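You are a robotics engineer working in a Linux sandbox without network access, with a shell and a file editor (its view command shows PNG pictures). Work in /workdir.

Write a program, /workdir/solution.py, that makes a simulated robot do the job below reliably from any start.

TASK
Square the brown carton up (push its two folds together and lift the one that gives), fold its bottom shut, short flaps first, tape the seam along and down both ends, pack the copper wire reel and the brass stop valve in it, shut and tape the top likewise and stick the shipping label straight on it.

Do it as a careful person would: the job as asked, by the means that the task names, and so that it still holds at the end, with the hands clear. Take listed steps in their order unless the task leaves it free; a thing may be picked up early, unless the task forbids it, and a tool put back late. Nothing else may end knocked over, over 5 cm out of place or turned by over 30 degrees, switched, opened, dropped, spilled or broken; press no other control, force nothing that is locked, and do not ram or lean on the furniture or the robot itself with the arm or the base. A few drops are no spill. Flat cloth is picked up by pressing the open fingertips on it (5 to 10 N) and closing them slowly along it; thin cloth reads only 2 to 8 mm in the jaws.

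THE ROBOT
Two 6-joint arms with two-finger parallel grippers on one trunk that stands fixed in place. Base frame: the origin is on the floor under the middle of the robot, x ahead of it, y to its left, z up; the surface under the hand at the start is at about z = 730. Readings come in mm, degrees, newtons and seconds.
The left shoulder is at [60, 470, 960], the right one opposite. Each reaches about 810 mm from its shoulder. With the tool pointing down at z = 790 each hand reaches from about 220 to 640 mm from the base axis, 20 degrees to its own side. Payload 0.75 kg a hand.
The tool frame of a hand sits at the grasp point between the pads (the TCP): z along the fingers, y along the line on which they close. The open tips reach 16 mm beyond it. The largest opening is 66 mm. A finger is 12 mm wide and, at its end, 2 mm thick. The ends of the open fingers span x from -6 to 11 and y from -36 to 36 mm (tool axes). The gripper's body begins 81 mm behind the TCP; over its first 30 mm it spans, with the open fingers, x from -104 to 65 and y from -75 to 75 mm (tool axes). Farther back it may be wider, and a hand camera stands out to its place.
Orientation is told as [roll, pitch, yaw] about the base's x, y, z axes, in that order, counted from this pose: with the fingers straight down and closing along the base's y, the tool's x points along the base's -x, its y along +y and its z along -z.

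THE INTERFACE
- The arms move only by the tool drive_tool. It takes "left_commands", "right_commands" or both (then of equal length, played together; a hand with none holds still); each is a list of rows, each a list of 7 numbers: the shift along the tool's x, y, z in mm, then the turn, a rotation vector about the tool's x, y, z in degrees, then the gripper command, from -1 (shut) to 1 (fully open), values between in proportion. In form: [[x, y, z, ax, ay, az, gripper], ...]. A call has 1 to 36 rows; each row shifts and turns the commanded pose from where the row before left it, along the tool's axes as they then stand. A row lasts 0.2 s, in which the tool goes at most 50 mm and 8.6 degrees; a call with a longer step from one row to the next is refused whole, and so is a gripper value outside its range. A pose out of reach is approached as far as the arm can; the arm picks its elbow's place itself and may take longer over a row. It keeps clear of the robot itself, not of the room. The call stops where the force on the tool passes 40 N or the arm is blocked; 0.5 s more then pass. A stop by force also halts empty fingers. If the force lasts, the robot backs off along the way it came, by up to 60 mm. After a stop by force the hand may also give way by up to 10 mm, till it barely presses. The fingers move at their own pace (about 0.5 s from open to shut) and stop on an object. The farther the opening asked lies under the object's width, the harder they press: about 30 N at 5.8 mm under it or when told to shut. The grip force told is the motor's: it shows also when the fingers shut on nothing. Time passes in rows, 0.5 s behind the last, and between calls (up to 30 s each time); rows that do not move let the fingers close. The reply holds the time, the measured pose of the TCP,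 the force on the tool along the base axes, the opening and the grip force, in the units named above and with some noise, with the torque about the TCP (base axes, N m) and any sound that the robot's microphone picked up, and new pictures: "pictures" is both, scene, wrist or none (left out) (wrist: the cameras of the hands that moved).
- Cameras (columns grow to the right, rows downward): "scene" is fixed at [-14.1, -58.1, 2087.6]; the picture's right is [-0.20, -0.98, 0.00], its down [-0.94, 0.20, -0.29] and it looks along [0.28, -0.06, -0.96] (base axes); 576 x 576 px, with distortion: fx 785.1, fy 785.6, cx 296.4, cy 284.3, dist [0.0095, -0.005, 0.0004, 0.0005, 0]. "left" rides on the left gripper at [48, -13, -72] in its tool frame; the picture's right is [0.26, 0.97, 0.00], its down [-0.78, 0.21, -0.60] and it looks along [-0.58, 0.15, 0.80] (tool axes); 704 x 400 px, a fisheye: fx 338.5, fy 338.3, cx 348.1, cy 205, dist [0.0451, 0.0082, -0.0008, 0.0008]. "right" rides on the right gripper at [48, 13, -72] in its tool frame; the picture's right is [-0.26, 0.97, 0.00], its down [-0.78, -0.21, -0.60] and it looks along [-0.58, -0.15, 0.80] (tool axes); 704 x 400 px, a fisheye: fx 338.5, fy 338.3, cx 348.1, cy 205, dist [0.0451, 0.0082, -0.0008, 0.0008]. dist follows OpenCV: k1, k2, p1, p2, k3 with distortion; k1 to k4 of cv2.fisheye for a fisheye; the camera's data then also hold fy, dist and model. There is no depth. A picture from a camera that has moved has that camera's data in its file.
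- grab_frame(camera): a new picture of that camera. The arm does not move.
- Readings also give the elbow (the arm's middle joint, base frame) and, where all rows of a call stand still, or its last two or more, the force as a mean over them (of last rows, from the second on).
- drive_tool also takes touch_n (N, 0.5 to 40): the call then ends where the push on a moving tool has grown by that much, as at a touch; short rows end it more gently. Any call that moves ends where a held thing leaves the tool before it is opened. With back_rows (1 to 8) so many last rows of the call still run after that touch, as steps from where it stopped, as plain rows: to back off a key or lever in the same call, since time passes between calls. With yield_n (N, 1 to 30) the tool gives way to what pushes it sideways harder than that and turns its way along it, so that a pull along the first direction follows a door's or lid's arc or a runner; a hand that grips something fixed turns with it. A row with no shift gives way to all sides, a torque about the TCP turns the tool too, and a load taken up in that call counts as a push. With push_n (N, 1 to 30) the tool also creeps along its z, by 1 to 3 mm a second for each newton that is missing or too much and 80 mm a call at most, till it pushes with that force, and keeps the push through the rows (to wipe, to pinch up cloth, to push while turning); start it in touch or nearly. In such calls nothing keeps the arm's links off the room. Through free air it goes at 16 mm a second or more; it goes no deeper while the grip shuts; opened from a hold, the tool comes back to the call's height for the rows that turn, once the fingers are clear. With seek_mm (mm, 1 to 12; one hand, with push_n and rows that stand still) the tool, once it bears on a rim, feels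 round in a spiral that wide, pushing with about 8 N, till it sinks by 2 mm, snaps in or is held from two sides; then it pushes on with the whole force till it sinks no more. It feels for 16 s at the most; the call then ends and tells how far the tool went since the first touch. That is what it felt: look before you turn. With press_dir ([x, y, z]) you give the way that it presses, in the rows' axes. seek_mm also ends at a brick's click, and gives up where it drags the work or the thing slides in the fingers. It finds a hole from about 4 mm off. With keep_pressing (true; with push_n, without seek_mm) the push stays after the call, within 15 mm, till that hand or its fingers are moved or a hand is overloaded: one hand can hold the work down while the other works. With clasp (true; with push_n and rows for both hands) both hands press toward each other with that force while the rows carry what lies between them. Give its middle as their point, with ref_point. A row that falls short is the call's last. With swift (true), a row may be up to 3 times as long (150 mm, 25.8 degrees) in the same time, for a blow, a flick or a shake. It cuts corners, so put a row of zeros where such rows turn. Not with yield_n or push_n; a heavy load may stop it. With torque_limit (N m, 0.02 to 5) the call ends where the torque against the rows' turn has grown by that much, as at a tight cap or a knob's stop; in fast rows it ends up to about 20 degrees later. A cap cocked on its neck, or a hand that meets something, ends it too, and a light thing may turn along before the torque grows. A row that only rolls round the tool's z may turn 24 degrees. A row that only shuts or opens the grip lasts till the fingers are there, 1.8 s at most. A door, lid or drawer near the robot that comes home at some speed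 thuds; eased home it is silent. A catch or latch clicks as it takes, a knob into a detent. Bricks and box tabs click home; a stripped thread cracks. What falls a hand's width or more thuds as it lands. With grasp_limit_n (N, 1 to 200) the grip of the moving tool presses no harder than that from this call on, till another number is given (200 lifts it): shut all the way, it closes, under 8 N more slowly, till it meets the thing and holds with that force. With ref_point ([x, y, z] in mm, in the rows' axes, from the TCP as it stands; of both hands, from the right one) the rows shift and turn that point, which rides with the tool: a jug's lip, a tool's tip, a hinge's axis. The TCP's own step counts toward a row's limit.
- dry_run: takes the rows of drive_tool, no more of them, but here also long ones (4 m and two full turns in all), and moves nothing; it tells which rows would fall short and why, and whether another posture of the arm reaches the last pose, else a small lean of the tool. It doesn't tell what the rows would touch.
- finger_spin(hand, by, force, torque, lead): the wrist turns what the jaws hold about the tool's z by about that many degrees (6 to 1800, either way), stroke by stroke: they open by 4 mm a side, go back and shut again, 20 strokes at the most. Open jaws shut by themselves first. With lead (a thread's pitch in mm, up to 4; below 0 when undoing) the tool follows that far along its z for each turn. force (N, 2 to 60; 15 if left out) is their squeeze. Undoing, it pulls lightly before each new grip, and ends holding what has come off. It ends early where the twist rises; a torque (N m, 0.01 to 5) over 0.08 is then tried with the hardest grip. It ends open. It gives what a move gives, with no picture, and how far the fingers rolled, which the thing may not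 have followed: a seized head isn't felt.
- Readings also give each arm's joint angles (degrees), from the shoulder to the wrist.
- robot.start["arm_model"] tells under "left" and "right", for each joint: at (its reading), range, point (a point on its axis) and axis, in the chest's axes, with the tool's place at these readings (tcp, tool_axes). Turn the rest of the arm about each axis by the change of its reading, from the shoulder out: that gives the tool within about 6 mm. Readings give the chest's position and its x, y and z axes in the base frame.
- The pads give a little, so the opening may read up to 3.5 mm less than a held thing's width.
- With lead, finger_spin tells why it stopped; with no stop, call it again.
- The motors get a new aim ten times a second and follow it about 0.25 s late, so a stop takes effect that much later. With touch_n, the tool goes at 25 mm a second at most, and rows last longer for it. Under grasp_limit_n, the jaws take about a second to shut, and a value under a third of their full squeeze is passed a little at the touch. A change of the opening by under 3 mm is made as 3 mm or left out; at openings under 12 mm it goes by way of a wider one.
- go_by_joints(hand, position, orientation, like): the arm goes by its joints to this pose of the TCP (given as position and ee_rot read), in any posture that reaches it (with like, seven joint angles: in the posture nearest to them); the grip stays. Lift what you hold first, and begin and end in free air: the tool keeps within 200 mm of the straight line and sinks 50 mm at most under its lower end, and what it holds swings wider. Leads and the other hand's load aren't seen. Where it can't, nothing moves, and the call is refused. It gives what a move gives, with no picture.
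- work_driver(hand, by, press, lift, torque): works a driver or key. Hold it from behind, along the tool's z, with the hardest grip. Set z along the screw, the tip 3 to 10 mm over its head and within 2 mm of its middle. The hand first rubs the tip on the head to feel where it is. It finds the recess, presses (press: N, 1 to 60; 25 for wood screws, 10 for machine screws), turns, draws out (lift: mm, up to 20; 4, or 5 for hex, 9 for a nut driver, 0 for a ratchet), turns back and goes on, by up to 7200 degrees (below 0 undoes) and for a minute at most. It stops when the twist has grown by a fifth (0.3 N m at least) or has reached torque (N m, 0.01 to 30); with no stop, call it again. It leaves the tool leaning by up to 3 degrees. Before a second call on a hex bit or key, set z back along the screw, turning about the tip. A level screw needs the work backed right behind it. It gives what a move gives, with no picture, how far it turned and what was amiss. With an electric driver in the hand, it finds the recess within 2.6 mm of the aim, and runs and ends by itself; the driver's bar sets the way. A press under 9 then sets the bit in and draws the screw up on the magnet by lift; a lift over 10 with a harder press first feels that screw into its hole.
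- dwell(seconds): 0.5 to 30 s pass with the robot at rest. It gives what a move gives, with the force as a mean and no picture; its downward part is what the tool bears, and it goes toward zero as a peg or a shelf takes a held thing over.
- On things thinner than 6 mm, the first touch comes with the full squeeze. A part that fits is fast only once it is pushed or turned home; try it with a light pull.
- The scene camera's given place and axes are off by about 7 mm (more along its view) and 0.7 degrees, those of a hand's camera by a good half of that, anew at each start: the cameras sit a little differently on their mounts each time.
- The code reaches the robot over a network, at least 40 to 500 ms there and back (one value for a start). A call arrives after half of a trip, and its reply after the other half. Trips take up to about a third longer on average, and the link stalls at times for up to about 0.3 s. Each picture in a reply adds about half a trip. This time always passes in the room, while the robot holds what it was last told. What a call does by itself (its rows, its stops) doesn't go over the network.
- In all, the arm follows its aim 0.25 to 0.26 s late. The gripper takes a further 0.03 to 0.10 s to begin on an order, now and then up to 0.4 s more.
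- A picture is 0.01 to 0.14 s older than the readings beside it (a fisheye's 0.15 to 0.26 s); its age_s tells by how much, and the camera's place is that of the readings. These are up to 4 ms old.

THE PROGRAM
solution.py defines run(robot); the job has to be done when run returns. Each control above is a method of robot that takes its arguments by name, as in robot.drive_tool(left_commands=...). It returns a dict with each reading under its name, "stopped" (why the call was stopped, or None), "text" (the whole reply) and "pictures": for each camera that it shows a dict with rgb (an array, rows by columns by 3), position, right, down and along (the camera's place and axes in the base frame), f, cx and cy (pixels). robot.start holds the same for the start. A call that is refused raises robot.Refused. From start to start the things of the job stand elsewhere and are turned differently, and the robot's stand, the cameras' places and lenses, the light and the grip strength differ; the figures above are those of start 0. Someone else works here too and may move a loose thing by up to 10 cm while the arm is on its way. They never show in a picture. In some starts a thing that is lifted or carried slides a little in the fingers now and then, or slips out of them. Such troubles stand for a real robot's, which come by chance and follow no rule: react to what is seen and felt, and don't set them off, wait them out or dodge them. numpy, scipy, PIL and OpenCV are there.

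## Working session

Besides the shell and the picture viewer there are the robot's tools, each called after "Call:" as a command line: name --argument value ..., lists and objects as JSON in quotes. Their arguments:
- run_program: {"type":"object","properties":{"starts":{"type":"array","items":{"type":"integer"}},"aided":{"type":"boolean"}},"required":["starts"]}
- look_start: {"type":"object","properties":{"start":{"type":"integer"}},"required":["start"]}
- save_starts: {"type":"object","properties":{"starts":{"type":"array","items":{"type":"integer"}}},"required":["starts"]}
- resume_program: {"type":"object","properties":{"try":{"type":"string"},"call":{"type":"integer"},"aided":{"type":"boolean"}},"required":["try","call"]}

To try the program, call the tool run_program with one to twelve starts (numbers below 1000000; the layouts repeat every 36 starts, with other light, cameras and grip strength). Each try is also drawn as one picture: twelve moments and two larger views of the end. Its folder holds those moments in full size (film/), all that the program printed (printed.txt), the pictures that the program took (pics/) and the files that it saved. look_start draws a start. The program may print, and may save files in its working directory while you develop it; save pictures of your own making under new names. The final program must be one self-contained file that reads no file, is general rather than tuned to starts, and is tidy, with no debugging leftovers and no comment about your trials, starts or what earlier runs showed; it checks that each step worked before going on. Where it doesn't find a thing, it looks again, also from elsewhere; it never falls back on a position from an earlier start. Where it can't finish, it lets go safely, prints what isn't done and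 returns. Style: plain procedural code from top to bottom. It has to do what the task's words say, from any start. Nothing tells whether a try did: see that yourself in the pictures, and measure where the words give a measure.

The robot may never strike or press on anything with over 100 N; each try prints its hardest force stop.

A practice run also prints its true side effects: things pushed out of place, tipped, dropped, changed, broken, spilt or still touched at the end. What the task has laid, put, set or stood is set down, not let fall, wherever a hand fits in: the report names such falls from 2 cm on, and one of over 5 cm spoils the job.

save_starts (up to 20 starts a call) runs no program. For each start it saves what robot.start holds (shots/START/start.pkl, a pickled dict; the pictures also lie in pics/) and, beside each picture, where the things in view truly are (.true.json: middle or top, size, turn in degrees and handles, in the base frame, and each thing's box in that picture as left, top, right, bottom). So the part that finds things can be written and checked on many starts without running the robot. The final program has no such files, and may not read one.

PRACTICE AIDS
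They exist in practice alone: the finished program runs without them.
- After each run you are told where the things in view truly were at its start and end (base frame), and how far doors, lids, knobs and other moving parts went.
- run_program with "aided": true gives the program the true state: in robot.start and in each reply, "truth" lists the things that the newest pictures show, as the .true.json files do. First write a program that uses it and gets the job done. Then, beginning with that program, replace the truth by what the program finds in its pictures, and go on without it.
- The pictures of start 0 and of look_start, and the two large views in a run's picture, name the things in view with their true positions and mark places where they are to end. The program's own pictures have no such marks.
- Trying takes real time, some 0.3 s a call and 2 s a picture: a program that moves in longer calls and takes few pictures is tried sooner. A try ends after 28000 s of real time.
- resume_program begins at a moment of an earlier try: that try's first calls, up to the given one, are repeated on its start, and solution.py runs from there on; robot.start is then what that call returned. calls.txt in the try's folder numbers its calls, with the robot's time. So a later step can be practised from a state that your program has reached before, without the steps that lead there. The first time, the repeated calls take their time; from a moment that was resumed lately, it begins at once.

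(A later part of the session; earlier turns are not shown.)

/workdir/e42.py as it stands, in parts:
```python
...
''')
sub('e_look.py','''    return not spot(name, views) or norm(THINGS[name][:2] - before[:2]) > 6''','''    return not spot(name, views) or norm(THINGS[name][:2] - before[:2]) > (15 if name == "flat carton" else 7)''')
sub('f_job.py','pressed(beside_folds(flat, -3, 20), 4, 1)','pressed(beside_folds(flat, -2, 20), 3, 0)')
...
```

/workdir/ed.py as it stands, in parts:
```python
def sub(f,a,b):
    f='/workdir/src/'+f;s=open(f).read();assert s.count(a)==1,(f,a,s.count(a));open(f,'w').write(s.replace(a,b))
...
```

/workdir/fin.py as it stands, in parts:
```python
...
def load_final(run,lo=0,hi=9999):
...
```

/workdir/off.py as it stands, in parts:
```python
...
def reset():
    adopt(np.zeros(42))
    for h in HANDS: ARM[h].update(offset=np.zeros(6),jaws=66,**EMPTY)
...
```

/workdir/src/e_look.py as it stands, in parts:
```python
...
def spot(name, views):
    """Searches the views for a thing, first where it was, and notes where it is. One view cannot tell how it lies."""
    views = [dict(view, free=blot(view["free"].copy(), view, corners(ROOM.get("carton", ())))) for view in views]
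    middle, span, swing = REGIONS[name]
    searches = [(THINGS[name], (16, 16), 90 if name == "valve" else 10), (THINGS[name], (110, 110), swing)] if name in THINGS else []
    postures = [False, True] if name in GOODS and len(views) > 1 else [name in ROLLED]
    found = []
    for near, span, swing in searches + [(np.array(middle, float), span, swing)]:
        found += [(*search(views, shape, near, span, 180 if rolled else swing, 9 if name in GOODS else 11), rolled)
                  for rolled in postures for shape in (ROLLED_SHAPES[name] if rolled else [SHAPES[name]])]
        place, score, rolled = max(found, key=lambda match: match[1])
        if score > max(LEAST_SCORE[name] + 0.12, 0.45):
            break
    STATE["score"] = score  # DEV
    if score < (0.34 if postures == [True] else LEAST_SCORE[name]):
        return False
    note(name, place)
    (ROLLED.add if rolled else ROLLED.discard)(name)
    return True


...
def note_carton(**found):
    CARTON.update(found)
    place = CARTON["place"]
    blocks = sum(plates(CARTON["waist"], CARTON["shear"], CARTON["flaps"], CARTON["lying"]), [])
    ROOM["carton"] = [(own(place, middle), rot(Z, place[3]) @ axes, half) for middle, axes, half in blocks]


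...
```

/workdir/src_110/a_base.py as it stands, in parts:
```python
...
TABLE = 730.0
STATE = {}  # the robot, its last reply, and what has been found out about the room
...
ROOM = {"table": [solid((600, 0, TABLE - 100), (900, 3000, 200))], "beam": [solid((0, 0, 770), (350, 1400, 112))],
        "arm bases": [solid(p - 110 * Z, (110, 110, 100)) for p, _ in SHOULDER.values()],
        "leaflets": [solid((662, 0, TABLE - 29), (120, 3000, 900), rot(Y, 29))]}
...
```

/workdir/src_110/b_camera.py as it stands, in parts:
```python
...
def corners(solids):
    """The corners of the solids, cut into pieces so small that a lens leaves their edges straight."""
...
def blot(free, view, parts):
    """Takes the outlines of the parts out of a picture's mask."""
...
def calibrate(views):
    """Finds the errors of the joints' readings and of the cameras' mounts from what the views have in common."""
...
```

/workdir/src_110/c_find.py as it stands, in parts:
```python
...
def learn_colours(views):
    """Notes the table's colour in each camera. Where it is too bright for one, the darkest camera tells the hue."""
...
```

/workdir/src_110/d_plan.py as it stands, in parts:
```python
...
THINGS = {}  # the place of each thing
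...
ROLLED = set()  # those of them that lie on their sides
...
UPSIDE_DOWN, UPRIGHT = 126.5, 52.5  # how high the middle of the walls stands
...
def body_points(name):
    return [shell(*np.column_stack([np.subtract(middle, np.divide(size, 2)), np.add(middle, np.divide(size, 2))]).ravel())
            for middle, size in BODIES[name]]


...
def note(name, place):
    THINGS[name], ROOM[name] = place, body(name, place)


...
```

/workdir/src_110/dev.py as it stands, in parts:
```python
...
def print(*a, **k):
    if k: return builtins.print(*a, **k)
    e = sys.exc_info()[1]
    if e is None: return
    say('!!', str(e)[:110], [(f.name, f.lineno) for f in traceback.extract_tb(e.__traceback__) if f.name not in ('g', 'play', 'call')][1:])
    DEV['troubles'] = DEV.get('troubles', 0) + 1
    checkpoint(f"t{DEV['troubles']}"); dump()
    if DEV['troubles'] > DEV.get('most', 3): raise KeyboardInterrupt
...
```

View /workdir/v/m.png

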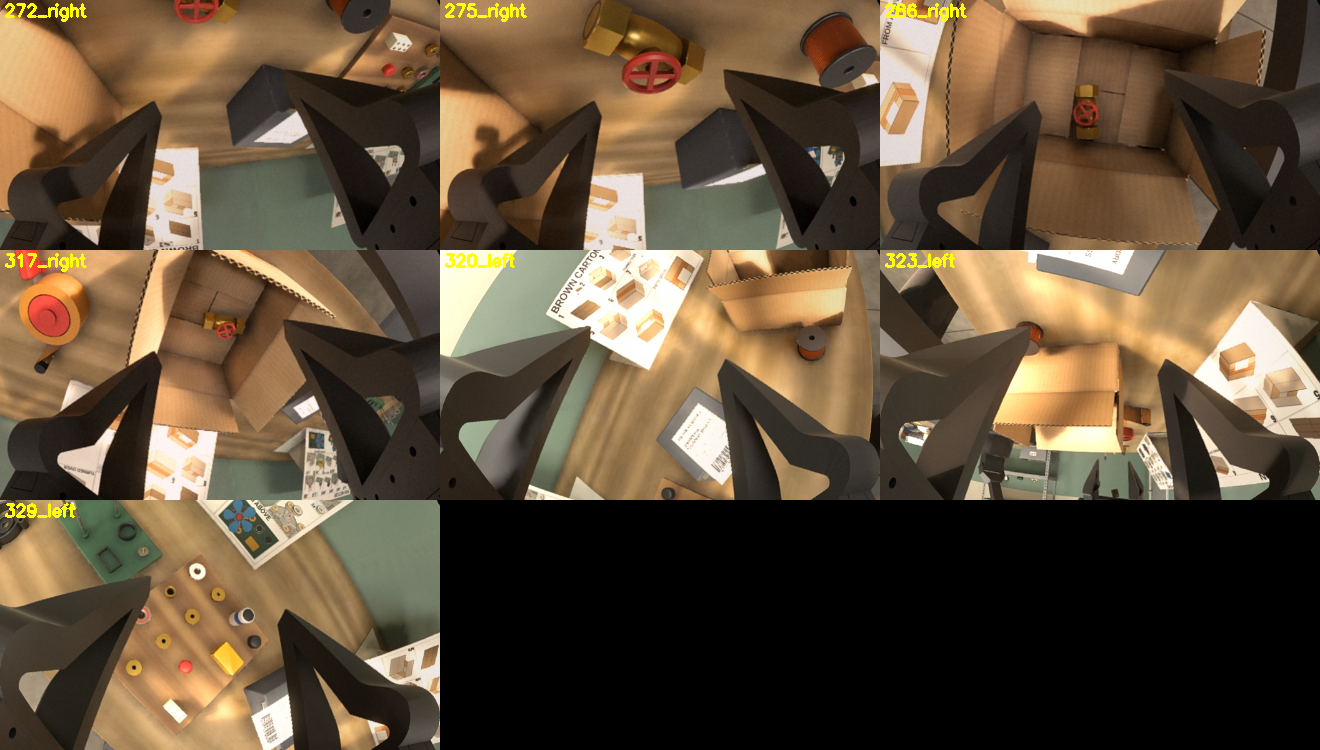

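```bash
cd /workdir; sed -n '1,48p;108,118p;240,268p;297,372p;425,543p' src/d_plan.py
```

```text
# ---------------------------------------------------------------- the things
# The standing carton has its own axes: x along its seam, from the middle of its foot. Its sides, each with a flap,
# are numbered: 0 the far end, 1 the near end, 2 the left side, 3 the right side.

THINGS = {}  # the place of each thing
GOODS = {"reel": ((53, 31.5), (44, 27)), "valve": ((31, 35), (44, 16))}  # how wide and how high they are taken: upright, rolled
RIM = 37.5  # how high their top rims are
PACKED = {"reel": (22, 38), "valve": (12, 27)}  # how far from the carton's middle they go: out of the end flaps' swing
ROLLED = set()  # those of them that lie on their sides
FALLEN = {}  # those that have slipped out of a hand, and how many tries are left to take them up in the carton
GOODS_LOAD = 2, 30 * Z  # their weight, and where it hangs on the tool
BODIES = {"flat carton": [((75, 0, 7), (374, 254, 14))], "reel": [((0, 0, 19), (50, 50, 38))],
          "valve": [((0, 0, 14), (72, 28, 28)), ((0, 0, 35), (30, 30, 12))],
          "gun": [((-89, -17, 29), (130, 22, 34)), ((36, 8, 29), (100, 100, 58)), ((118, -38, 28), (72, 52, 56))],
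          "label": [((0, 26, 37), (120, 118, 75)), ((0, 0, 73), (76, 114, 6))]}
UPSIDE_DOWN, UPRIGHT = 126.5, 52.5  # how high the middle of the walls stands
LABEL_Y = 26  # the label goes this far left of the seam
FIRM_X = 285  # from here on there is surely table
NEAREST_Y = 62  # a thing that lies farther right is in the way of the standing carton


def own(place, points):
    """Points that are given in a thing's own axes, in the base frame."""
    return place[:3] + np.array(points, float) @ rot(Z, place[3]).T


def body_points(name):
    return [shell(*np.column_stack([np.subtract(middle, np.divide(size, 2)), np.add(middle, np.divide(size, 2))]).ravel())
            for middle, size in BODIES[name]]


def body(name, place):
    return [solid(own(place, middle), size, rot(Z, place[3])) for middle, size in BODIES[name]]


def note(name, place):
    THINGS[name], ROOM[name] = place, body(name, place)


def side_of(place, waist, side, shear=0):
    """The middle of a flap's hinge, and the way from there into the carton."""
    s = 1 - 2 * (side % 2)
    middle, inward = (112 * s * X, -s * heading(shear)) if side < 2 else (77 * s * heading(90 + shear), -s * Y)
    return own(place, middle + (waist + (46.5 if side < 2 else 50.5)) * Z), rot(Z, place[3]) @ inward


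            [at_folds(seat + height * Z, along, up, shear, 0, (-8, 8), 0, dip)
             for shear, height, dip in ((135, 1, 9), (105, 1, 9), (88, 10, 15), (85, 90, 20))])


def drag_way(hand, flat, goal, point):
    """Upright fingers that press on a point of the flat carton and slide it to the goal."""
    places = np.linspace(flat, goal, 5)
    rows = [(flat, 90, 0), (flat, 20, 0), (flat, 10, 3), *[(place, 10, 10) for place in places], (goal, 10, 0), (goal, 90, 0)]
    axes = rot(np.cross(Z, SHOULDER[hand][0] - flat[:3]), 7) @ DOWN
    return [(own(place, [*point, height]) - axes @ TIP, axes, -press * Z) for place, height, press in rows]

def shifted(place, point):
    return np.r_[own(place, point), place[3]]


def shifting_way(place, work, waist):
    return carrying_way(shifted(place, (waist + 40) * Z), shifted(work, (waist + 40) * Z), 0)


def tipping_way(place, work):
    """From bottom up to lying on the near end, a little short of the work place."""
    return carrying_way(shifted(place, (UPSIDE_DOWN + 18) * Z), shifted(work, [-30, 0, 114]), 90)


def righting_way(place, work):
    """From lying on the near end to upright at the work place."""
    return carrying_way(shifted(place, [41, 0, 164]), shifted(work, [-50, 0, UPRIGHT + 41]), 90)


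def hold(name):
    return GOODS[name][name in ROLLED]


def grasp_way(name, foot, turn, lean, slant=0, heights=(85, 20, 0)):
    """The hand comes down on the reel or the valve, which is at foot: plumb, or with a slant of 1 along its fingers."""
    axes = rot(Z, turn) @ rot(Y, lean) @ DOWN
    up = slant * -axes[:, 2] + (1 - slant) * Z
    return [(foot[:3] + (RIM * Z + height * up if height else hold(name)[1] * Z) - axes @ (TIP - 7 * Z), axes) for height in heights]


# ---------------------------------------------------------------- choosing places

AMPLE = 25


def postures(hand, way):
    """For each posture of the wrist, the joint angles along a way and how far they stay from the limits, in mm."""
    def play_left(run):
        steady = 100 - np.abs(np.diff(run, axis=0, prepend=run[:1])).max()
        return 4 * min(slack(hand, run), np.abs(run)[:, 4].min(), steady, 15)

    plain = [inverse(hand, pose) for pose in way]
    return [] if any(q is None for q in plain) else [(run, play_left(run)) for run in (plain, [flipped(q) for q in plain])]


def follow(hand, way):
    return max(postures(hand, way), key=lambda pair: pair[1], default=(None, -1))


def margins(hand, way, width, solids, carried=()):
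    """How much room an arm has along a way: to the limits of its joints, of its reach, and to the solids."""
    yield 604 - max(norm(pose[0] - 200 * pose[1][:, 2] - SHOULDER[hand][0]) for pose in way)
    run, play_left = follow(hand, way)
    yield play_left
    for q in run or ():
        yield gap(*outline(hand, q, width, list(carried)), solids)


def pair_margins(pairs, widths, solids):
    for hand, way, width in zip(HANDS, unzip(pairs), widths):
        yield from margins(hand, way, width, solids)


def roomiest(options, room_for, ample):
    """The first option that leaves ample room, or else the one that leaves the most; and how much that is."""
    most, chosen = 0, None
    for option in options:
        least = ample
        for margin in room_for(option):
            least = min(least, margin)
            if least <= most:
                break
        if least > most:
            most, chosen = least, option
        if most >= ample:
            break
    return chosen, most


def choose(options, room_for, purpose, ample=AMPLE):
    chosen, _ = roomiest(options, room_for, ample)
    if chosen is None:
        raise Trouble(f"there is no room {purpose}")
    return chosen


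def entry(hand, way):
    """The joint angles from which a hand can follow a way; one that is nearly there keeps its posture."""
    def merit(pair):
        return pair[1] + 60 * (pair[1] > 10 and np.abs(pair[0][0] - ARM[hand]["aim"]).max() < 30)

    run, play_left = max(postures(hand, way), key=merit, default=(None, -1))
    if play_left <= 0:
        raise Trouble(f"a place is out of the {hand} hand's reach")
    return run[0]


def approach(left=None, right=None):
    """Brings the hands to where their ways begin."""
    travel(*[way and entry(hand, way) for hand, way in zip(HANDS, (left, right))])


def by_nearness(places, near, weights=(1, 1, 0, 4)):
    return places[np.argsort(norm((places - near) * weights), kind="stable")]


    places = grid(np.arange(FIRM_X + 95, 450, 15), np.arange(-230, -30, 15), [TABLE], [15, 20, 25, 30])
    return choose(by_nearness(places, [400, -120, TABLE, 25]), room_for, "to stand the carton up", 18)


def packing_place(start):
    """Where the carton is to stand once it is turned over."""
    solids = obstacles("table", "beam", "carton")

    def room_for(place):
        yield gap(own(place, shell(-145, 114, -79, 79, 0, 100)), 0, solids) + 5
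        yield from pair_margins(spread_way(place), (0, 0), solids)
        for way in righting_way(shifted(place, -6 * X), place), tipping_way(start, place):
            yield from (margin + 8 for margin in pair_margins(sum(way, []), (0, 50), solids))
        yield from end_flap_margins(place, UPRIGHT, solids)
        yield from work_margins(place, UPRIGHT)

    places = grid(np.arange(FIRM_X + 115, 450, 15), np.arange(-160, -60, 10), [TABLE], [0, 5])
    return choose(by_nearness(places, [FIRM_X + 115, -142, TABLE, 5]), room_for, "to pack the carton", 16)


def grasp_turns(hand, name, foot):
    if name in ROLLED:
        return [foot[3] + turn + off for off in (0, 15, -15) for turn in (0, 180, 90, 270)[:4 if name == "reel" else 2]]
    return [azimuth(foot[:3] - SHOULDER[hand][0]) + s * turn for turn in range(0, 170, 24) for s in (1, -1)[:1 + (turn > 0)]]


def best_grasp(hand, name, foot, leans):
    """The turn, the lean and the slant with which a hand best comes down on a thing at foot, and the room that it has."""
    def room_for(option):
        way = grasp_way(name, foot, *option)
        q = inverse(hand, way[-1])
        yield -1 if q is None else np.interp(strain(hand, q, GOODS_LOAD), [0.955, 0.975, 1.03, 1.05], [15, 8, 6, 0])
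        yield from margins(hand, way, 66, solids)

    solids, turns = obstacles("table", name), grasp_turns(hand, name, foot)
    return roomiest([(turn, lean, slant) for lean in leans for slant in range(1 + (abs(lean) > 25 or lean > 0)) for turn in turns], room_for, 15)


def lifting_shift(name, hand, way):
    """How far aside a thing is to be lifted, so that it clears what overhangs it."""
    points, solids = own(THINGS[name], np.vstack(body_points(name))), obstacles("table", name)

    def room_for(shift):
        yield from (30 + gap(points + shift + height * Z, 0, solids) for height in (20, 50, 80))
        yield from (38 + margin for margin in margins(hand, [moved(pose, shift) for pose in way[:2]], hold(name)[0], solids))

    return choose([0 * X, *20 * heading(np.arange(0, 360, 45))], room_for, f"to lift the {name}", 39)


def packing_way(name, inside, lean):
    """Into the carton, diagonally across from what is inside. The hand keeps its lean, so that the thing stays upright."""
    place = CARTON["place"]
    goals = [shifted(place, [*corner * PACKED[name], 6]) for corner in grid([1, -1], [1, -1])]
    for foot in inside.values():
        goals = [max(goals, key=lambda goal: norm(goal[:2] - foot[:2]))]
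    ways = [grasp_way(name, goal, place[3] + turn, lean, 0, (205, 60, 25, 0)) for goal in goals for turn in range(0, 360, 15)]
    return choose(ways, lambda way: (margin + 6 for margin in margins(RIGHT, way, min(hold(name)[0] + 16, 66), obstacles("table"))),
                  f"to pack the {name}", 13)


def retrieving_way(name, foot, others):
    """The way down to a thing that has fallen into the carton, and the hand's lean. Walls and flaps give a little."""
    solids = [(middle - 40 * axes[:, 0], axes, half + 30 * X) for k, (middle, axes, half) in enumerate(ROOM["carton"]) if k % 3 < 2]
    solids += [(middle, axes, half - 8) for other, place in others.items() for middle, axes, half in body(other, place)]
    options = [(grasp_way(name, foot, turn, lean, 1, (180, 100, 60, 25, 0)), lean)
               for lean in (-24, -36, 24, 36, -12, 12, 0) for turn in grasp_turns(RIGHT, name, foot)]
    return choose(options, lambda option: margins(RIGHT, option[0], 66, solids), f"to take the {name} up again", 16)


def relay_place(name, lean):
    """Where the left hand, with this lean, can set a thing down for the right one to take it; None if nowhere."""
    solids = obstacles("table", name)

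    def room_for(foot):
        yield gap(foot[:3] + 20 * Z, 38, solids)
        yield best_grasp(RIGHT, name, foot, LEANS[RIGHT])[1]
        yield best_grasp(LEFT, name, foot, [lean])[1]

    feet = grid(np.arange(FIRM_X + 30, 430, 15), np.arange(NEAREST_Y + 5 - 24 * ("carton" in ROOM), 145, 12), [TABLE],
                (0, 45, 90, 135) if name in ROLLED else [0])
    return roomiest(by_nearness(feet, feet[0] + [0, 14, 0, 0], (1, 1, 0, 0)), room_for, 13)[0]


def squaring_margins(flat, stand, solids):
    yield from own(flat, [[-120, -OFF_MIDDLE, 0], [270, -OFF_MIDDLE, 0]])[:, 0] - FIRM_X
    yield from pair_margins([beside_folds(flat, 60, 20), beside_folds(flat, 0, 20)] + opening_way(flat, stand), (40, 40), solids)


def squaring_place(flat, stand):
    """The nearest place to square the flat carton up, to which it can be slid without meeting anything."""
    solids, points = obstacles("table", "flat carton"), shell(-112, 262, -127, 127, 7, 7)
    now = min(gap(own(flat, points), 0, solids), 10)

    def room_for(goal):
        yield AMPLE * (own(goal, points)[:, 1].max() <= max(own(flat, points)[:, 1].max(), THINGS["label"][1]))
        for place in np.linspace(goal, flat, 5)[:-1]:
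            yield 15 + gap(own(place, points), 0, solids) - now
        yield from squaring_margins(goal, stand, solids)

    places = grid(np.arange(310, 470, 10), np.arange(-220, 30, 10), [TABLE], np.arange(-115, -60, 5))
    return choose(by_nearness(places, flat, (1, 1, 0, 3)), room_for, "to square the carton", 15)


def sliding_ways(flat, goal):
    """Where the flat carton is slid next, and the hands' ways. If both cannot get at it, the right one brings it nearer."""
    def best_way(hand, goal, points):
        return roomiest([drag_way(hand, flat, goal, point) for point in points],
                        lambda way: margins(hand, way, 0, obstacles("table", "flat carton")), 8)

    left, left_room = best_way(LEFT, goal, [(x, y) for y in (0, -35, -90, -110) for x in (-50, -90)])
    right, right_room = best_way(RIGHT, goal, [(x, y) for y in (0, -35, 35) for x in (220, 180, 150)])
    shift = np.r_[own(goal, 75 * X) - own(flat, 75 * X), 0]
    if min(left_room, right_room) > 5 * (norm(shift) > 20):
        return goal, {LEFT: left, RIGHT: right}
    partway = flat + shift * np.clip(50 / (norm(shift) + 1), 0.5, 1)
    right = best_way(RIGHT, partway, [(75, 0), (120, 0)])[0]
    if right is None:
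        raise Trouble("there is no room to slide the carton")
    return partway, {RIGHT: right}
```

```bash
cd /workdir; export OMP_NUM_THREADS=1 OPENBLAS_NUM_THREADS=1; ls runs/110_start137/pics/*.png | sed 's/.*\///; s/.png//' | awk -F_ '$1>=286 && $1<=470' | tr '\n' ' '; cat > /tmp/sheet.py <<'E'
import glob,cv2,numpy as np,sys
ids=[int(x) for x in sys.argv[2].split(',')]
fs=[f for f in sorted(glob.glob(f'runs/{sys.argv[1]}/pics/*.png')) if int(f.split('/')[-1].split('_')[0]) in ids]
ims=[]
for f in fs:
    im=cv2.imread(f); im=cv2.resize(im,(440,250)) if im.shape[1]>600 else cv2.copyMakeBorder(cv2.resize(im[140:420,100:576],(425,250)),0,0,0,15,0)
    cv2.putText(im,f.split('/')[-1][:-4],(4,16),0,0.55,(0,255,255),2); ims.append(im)
while len(ims)%3: ims.append(np.zeros_like(ims[0]))
cv2.imwrite('v/m.png',np.vstack([np.hstack(ims[i:i+3]) for i in range(0,len(ims),3)]))
E
cat t73.py; cat off.py
```

```text
286_right 289_left 292_left 304_right 307_right 310_right 311_scene 316_left 317_right 318_scene 320_left 321_right 323_left 324_right 326_left 327_right 329_left 330_right 332_left 333_right 334_scene 336_left 337_right 338_scene 340_left 341_right 343_left 344_right 346_left 347_right 350_right 353_left 355_left 356_scene 361_left 362_right 363_scene 365_left 366_right 368_left 369_right 371_left 372_right 374_left 375_right 377_left 378_right 379_scene 381_left 382_right 383_scene 385_left 386_right 388_left 389_right 391_left 392_right 394_right 397_left 399_left 400_scene 405_left 406_right 407_scene 409_left 410_right 412_left 413_right 415_left 416_right 418_left 419_right 421_left 422_right 423_scene 425_left 426_right 427_scene 429_left 430_right 432_left 433_right 435_right 438_left 441_left 442_scene 447_left 448_right 449_scene 451_left 452_right 454_left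 455_right 457_left 458_right 460_left 461_right 463_left 464_right 465_scene 467_left 468_right 469_scene exec(open('off.py').read())
run,a,b=sys.argv[1],int(sys.argv[2]),int(sys.argv[3]);hands=sys.argv[4].split(',');names=sys.argv[5:]
L=pickle.load(open(f'runs/{run}/log.pkl','rb'))['log'];reset();adopt(L[a]['errors'])
for i in range(a,b+1):
    r=L[i]
    if 'right_position' in r:
        for h in hands:
            q=np.array(r[h+'_joint angles'])[[0,1,3,4,5,6]]+ARM[h]['offset'];p,ax=forward(h,q)
            print(i,h[0],r['control'][:6],'tip',(p+ax@TIP).round(),'q',q.round(),'F',r[h+'_force'],'w',r[h+'_gripper_width'],'aim',r['arm'][h]['aim'].round(),'st %.2f'%strain(h,q,r['arm'][h]['load']),(r.get('stopped') or '')[:150],r.get('heard') or '')
    for t in r.get('truth') or []:
        if t['name'] in names: print('      ',t['name'],t['centre'],t['yaw'],t['tilt'])
print({h:ARM[h]['offset'] for h in HANDS})
"""offline helpers: exec this, then V=load(run)"""
import glob,json,pickle,sys,time
for f in sorted(glob.glob('/workdir/src/[a-z]_*.py')): exec(compile(open(f).read(),f,'exec'))
np.set_printoptions(precision=1,suppress=True,linewidth=200)
def reset():
    adopt(np.zeros(42))
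    for h in HANDS: ARM[h].update(offset=np.zeros(6),jaws=66,**EMPTY)
def load(run,errors=None):
    reset();D=pickle.load(open(f'/workdir/runs/{run}/log.pkl','rb'));V=[];truth={};pics={}
    if errors is not None: adopt(errors)
    for f in sorted(glob.glob(f'/workdir/runs/{run}/pics/*.json')):
        if 'true' in f: continue
        c=json.load(open(f));pics[(f.split('_')[-1][:-5],*np.round(c['position'],1),c['age_s'])]=f[:-5]+'.png'
    for i,r in enumerate(D['log']):
        if 'left_position' in r: STATE['reply']=r
        for t in r.get('truth') or []: truth[t['name'].replace('brown carton ','')]=t
        if r['control']!='grab_frame': continue
        for n,p in r['pics'].items():
            f=pics[(n,*np.round(p['position'],1),p['age_s'])]
            u,_,v=np.linalg.svd(np.column_stack([p['right'],p['down'],p['along']]))
            for h in HANDS: ARM[h]['carried']=r['arm'][h]['carried']
            V.append(settle_view(dict(p,rgb=cv2.imread(f)[:,:,::-1].copy(),camera=n,maps={},given=(np.array(p['position']),u@v),joints={h:read_joints(h) for h in HANDS},jaws={h:opening(h) for h in HANDS},file=f,index=i,truth=dict(truth))))
    return V,truth
def sheet(tiles,cols,scale=1,out='/workdir/v/m.png'):
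    tiles=[np.dstack([t]*3) if t.ndim==2 else t for t in tiles]
    h=max(t.shape[0] for t in tiles);w=max(t.shape[1] for t in tiles);W=np.zeros((h*((len(tiles)+cols-1)//cols),w*cols,3),np.uint8)
    for k,t in enumerate(tiles): W[k//cols*h:k//cols*h+t.shape[0],k%cols*w:k%cols*w+t.shape[1]]=t
    cv2.imwrite(out,cv2.resize(W[:,:,::-1],None,fx=scale,fy=scale,interpolation=cv2.INTER_AREA))
def state(run,tag):
    d=pickle.load(open(sorted(glob.glob(f'/workdir/runs/{run}*'))[0]+f'/cp_{tag}.pkl','rb'));STATE.update(d['STATE'])
    for k,v in(('ARM',ARM),('ROOM',ROOM),('THINGS',THINGS),('CARTON',CARTON)): v.clear();v.update(d[k])
    return d
_roomiest=roomiest
def roomiest(*a):
    r=_roomiest(*a);STATE['margin']=r[1];return r
```

```bash
cd /workdir; export OMP_NUM_THREADS=1 OPENBLAS_NUM_THREADS=1; python3 /tmp/sheet.py 110_start137 289,292,304,307,310,311,350,353,355,356,397,399,438,441,442
```

```text
(no output)
```

View /workdir/v/m.png

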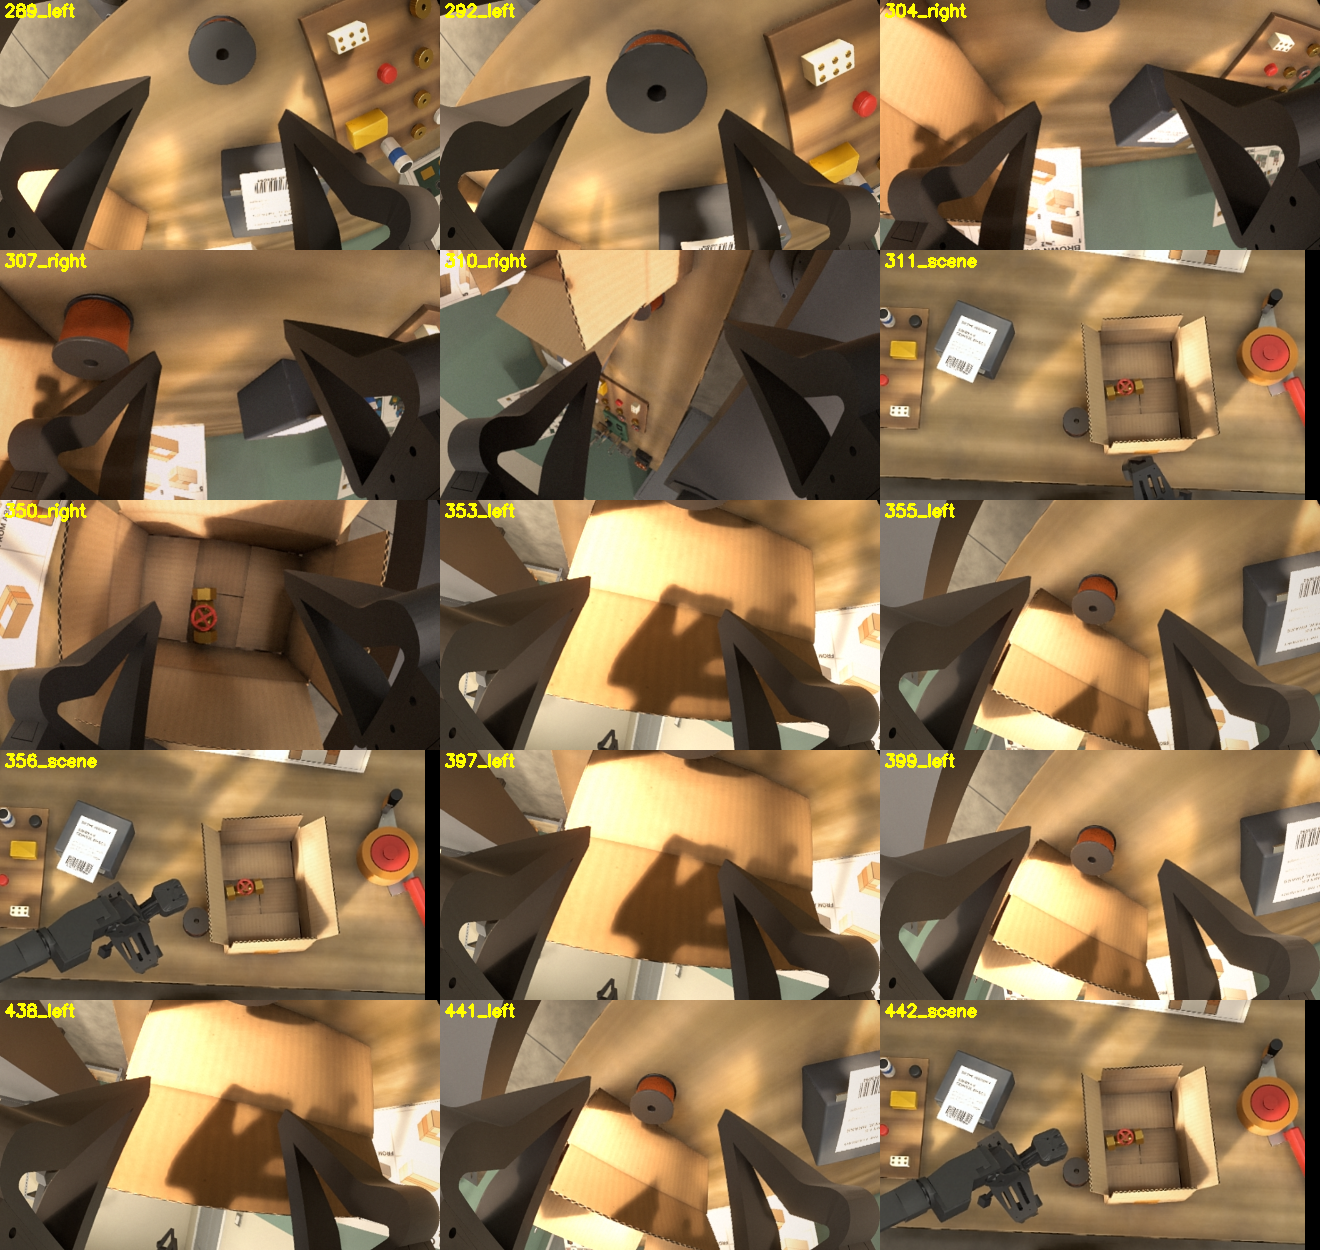

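```bash
cd /workdir; export OMP_NUM_THREADS=1 OPENBLAS_NUM_THREADS=1; grep -n "def blot" -A12 src/*.py | cut -c1-190; grep -n "def corners" -A4 src/*.py| cut -c1-190; cat > /tmp/t137.py <<'E'
exec(open('off.py').read());exec(open('fin.py').read())
reset();run='110_start137'
S=load_final(run,5,34);print([ (v['index'],v['camera']) for v in S]);print(calibrate(S));learn_colours(S)
V={v['index']:v for v in load_final(run,300,445)}
note_carton(place=np.array([408,-138,TABLE,6.]),waist=UPRIGHT,shear=0,flaps=np.array([0,0,-25.5,-27]),lying=False,taped=False)
for ids in ([307],[310,311],[353],[355],[355,356],[399,400],[441,442],[350],[320,321,323,324,326,327,329,330,332,333,334,336,337,338,340,341,343,344,346,347]):
    note('reel',np.array([345,-10,TABLE,0.]));ROLLED.clear()
    print(ids[:3],spot('reel',[V[i] for i in ids]),THINGS['reel'],round(STATE['score'],2),ROLLED)
    if len(ids)>1:
        note('valve',np.array([350,123,TABLE,14.]));print('    valve',spot('valve',[V[i] for i in ids]),THINGS['valve'],round(STATE['score'],2),ROLLED)
E
python3 /tmp/t137.py
PYTHONPATH=. python3 - <<'E'
from ed import *
sub('e_look.py','''    views = [dict(view, free=blot(view["free"].copy(), view, corners(ROOM.get("carton", ())))) for view in views]
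''','''    top = TABLE + np.vstack(body_points(name))[:, 2].max() + 5
    hiding = [np.maximum(corner, [-np.inf, -np.inf, top]) for corner in corners(ROOM.get("carton", ()))]
    views = [dict(view, free=blot(view["free"].copy(), view, hiding)) for view in views]
''')
E
```

```text
src/b_camera.py:64:def blot(free, view, parts):
src/b_camera.py-65-    """Takes the outlines of the parts out of a picture's mask."""
src/b_camera.py-66-    for part in parts:
src/b_camera.py-67-        part = part[unit(part - view["pose"][0]) @ view["pose"][1][:, 2] > 0.1]
src/b_camera.py-68-        if len(part) > 2:
src/b_camera.py-69-            cv2.fillConvexPoly(free, cv2.convexHull(project(view, part).astype(np.int32)), 0)
src/b_camera.py-70-    return free
src/b_camera.py-71-
src/b_camera.py-72-
src/b_camera.py-73-def unhidden(view):
src/b_camera.py-74-    """The part of a picture that neither arm covers."""
src/b_camera.py-75-    free = np.ones(view["rgb"].shape[:2], np.uint8)
src/b_camera.py-76-    for hand in HANDS:
src/b_camera.py:54:def corners(solids):
src/b_camera.py-55-    """The corners of the solids, cut into pieces so small that a lens leaves their edges straight."""
src/b_camera.py-56-    pieces = []
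src/b_camera.py-57-    for middle, axes, half in solids:
src/b_camera.py-58-        counts = np.ceil(half / 30).astype(int)
[(5, 'left'), (6, 'right'), (9, 'left'), (10, 'right'), (12, 'left'), (14, 'right'), (16, 'left'), (17, 'right'), (20, 'left'), (21, 'right'), (22, 'scene'), (24, 'left'), (25, 'right'), (26, 'scene'), (28, 'left'), (29, 'right'), (32, 'left'), (33, 'right')]
True
[307] True [339.4 -13.9 730.   10.8] 0.73 set()
[310, 311] True [343.3 -16.8 730.    0. ] 0.52 set()
    valve False [350. 123. 730.  14.] 0.36 set()
[353] False [345. -10. 730.   0.] 0.27 set()
[355] False [345. -10. 730.   0.] 0.38 set()
[355, 356] False [345. -10. 730.   0.] 0.44 set()
    valve False [350. 123. 730.  14.] 0.36 set()
[399, 400] False [345. -10. 730.   0.] 0.43 set()
    valve False [350. 123. 730.  14.] 0.35 set()
[441, 442] False [345. -10. 730.   0.] 0.44 set()
    valve False [350. 123. 730.  14.] 0.35 set()
[350] False [345. -10. 730.   0.] 0.21 set()
[320, 321, 323] True [342.8 -15.1 730.   -6. ] 0.56 set()
    valve False [350. 123. 730.  14.] 0.4 set()
```

```bash
cd /workdir; export OMP_NUM_THREADS=1 OPENBLAS_NUM_THREADS=1; python3 /tmp/t137.py & (grep -n "" runs/110_start118/calls.txt | awk '{print $1,$2,$4,$5,$6,$7,$8}' | grep -i -n "stop\|force" | head; ls runs/110_start118/pics/*.png | sed 's/.*\///; s/.png//' | tr '\n' ' '; echo; ls runs/110_start143/pics/*.png | sed 's/.*\///; s/.png//' | tr '\n' ' '); wait
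```

```text
000_left 000_right 000_scene 005_left 006_right 009_left 010_right 012_left 013_right 016_left 017_right 020_left 021_right 022_scene 024_left 025_right 026_scene 028_left 029_right 032_left 033_right 035_left 036_right 043_left 044_right 045_scene 048_left 049_right 050_scene 062_left 063_right 066_left 067_right 069_left 070_right 072_left 073_right 076_left 077_right 078_scene 080_left 081_right 082_scene 084_left 085_right 087_left 088_right 090_left 092_right 096_left 097_right 098_scene 100_left 101_right 102_scene 108_left 109_right 110_scene 112_left 113_right 114_scene 147_left 148_right 149_scene 158_left 159_right 160_scene 169_left 170_right 171_scene 185_left 186_right 187_scene 194_right 195_scene 196_left 198_right 201_right 204_right 209_right 237_left 238_right 239_scene 243_right 247_right 255_left 256_right 257_scene 271_left 272_right 273_scene 279_left 280_right 281_scene 284_right 287_right 298_right 301_left 304_left 316_right 319_right 330_right 332_left 333_right 334_scene 342_left 343_right 344_scene 355_left 356_right 357_scene 363_right 364_scene 365_left 367_right 370_right 373_right 377_right 405_left 406_right 407_scene 411_right 415_right 420_left 423_left 427_scene 444_left 445_right 446_scene 
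000_left 000_right 000_scene 005_left 006_right 009_left 010_right 012_left 014_right 016_left 017_right 020_left 021_right 022_scene 024_left 025_right 026_scene 028_left 029_right 032_left 033_right 035_left 036_right 043_left 044_right 045_scene 047_left 048_right 049_scene 087_left 088_right 089_scene 102_left 103_right 104_scene 117_left 118_right 119_scene 134_left 135_right 136_scene 143_right 144_scene 145_left 147_right 150_right 153_right 158_right 193_left 194_right 195_scene 197_right 199_right 207_left 208_right 209_scene 223_left 224_right 225_scene 232_left 233_right 234_scene 237_left 240_left 252_right 255_right 266_right 269_left 272_left 284_right 287_right 298_right 300_left 301_right 302_scene 312_left 313_right 314_scene 325_left 326_right 327_scene 333_right 334_scene 335_left 337_right 340_right 343_right 347_right 371_left 372_right 373_scene 375_left 376_right 378_left 379_right 381_left 382_right 384_left 385_right 387_left 388_right 389_scene 391_left 392_right 393_scene 395_left 396_right 398_left 399_right 401_left 402_right 408_right 409_scene 410_left 412_right 415_right 418_right 422_right 455_left 456_right 457_scene 461_right 465_right 472_left 473_right 474_scene 477_left 480_left 484_scene 499_left 500_right 501_scene [(5, 'left'), (6, 'right'), (9, 'left'), (10, 'right'), (12, 'left'), (14, 'right'), (16, 'left'), (17, 'right'), (20, 'left'), (21, 'right'), (22, 'scene'), (24, 'left'), (25, 'right'), (26, 'scene'), (28, 'left'), (29, 'right'), (32, 'left'), (33, 'right')]
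True
[307] True [342.8 -14.5 730.   -0. ] 0.65 set()
[310, 311] True [343.3 -16.8 730.    0. ] 0.52 set()
    valve False [350. 123. 730.  14.] 0.36 set()
[353] False [345. -10. 730.   0.] 0.31 set()
[355] False [345. -10. 730.   0.] 0.36 set()
[355, 356] False [345. -10. 730.   0.] 0.42 set()
    valve False [350. 123. 730.  14.] 0.36 set()
[399, 400] False [345. -10. 730.   0.] 0.41 set()
    valve False [350. 123. 730.  14.] 0.35 set()
[441, 442] False [345. -10. 730.   0.] 0.43 set()
    valve False [350. 123. 730.  14.] 0.35 set()
[350] False [345. -10. 730.   0.] 0.21 set()
[320, 321, 323] True [342.8 -15.1 730.   -6. ] 0.55 set()
    valve False [350. 123. 730.  14.] 0.4 set()
```

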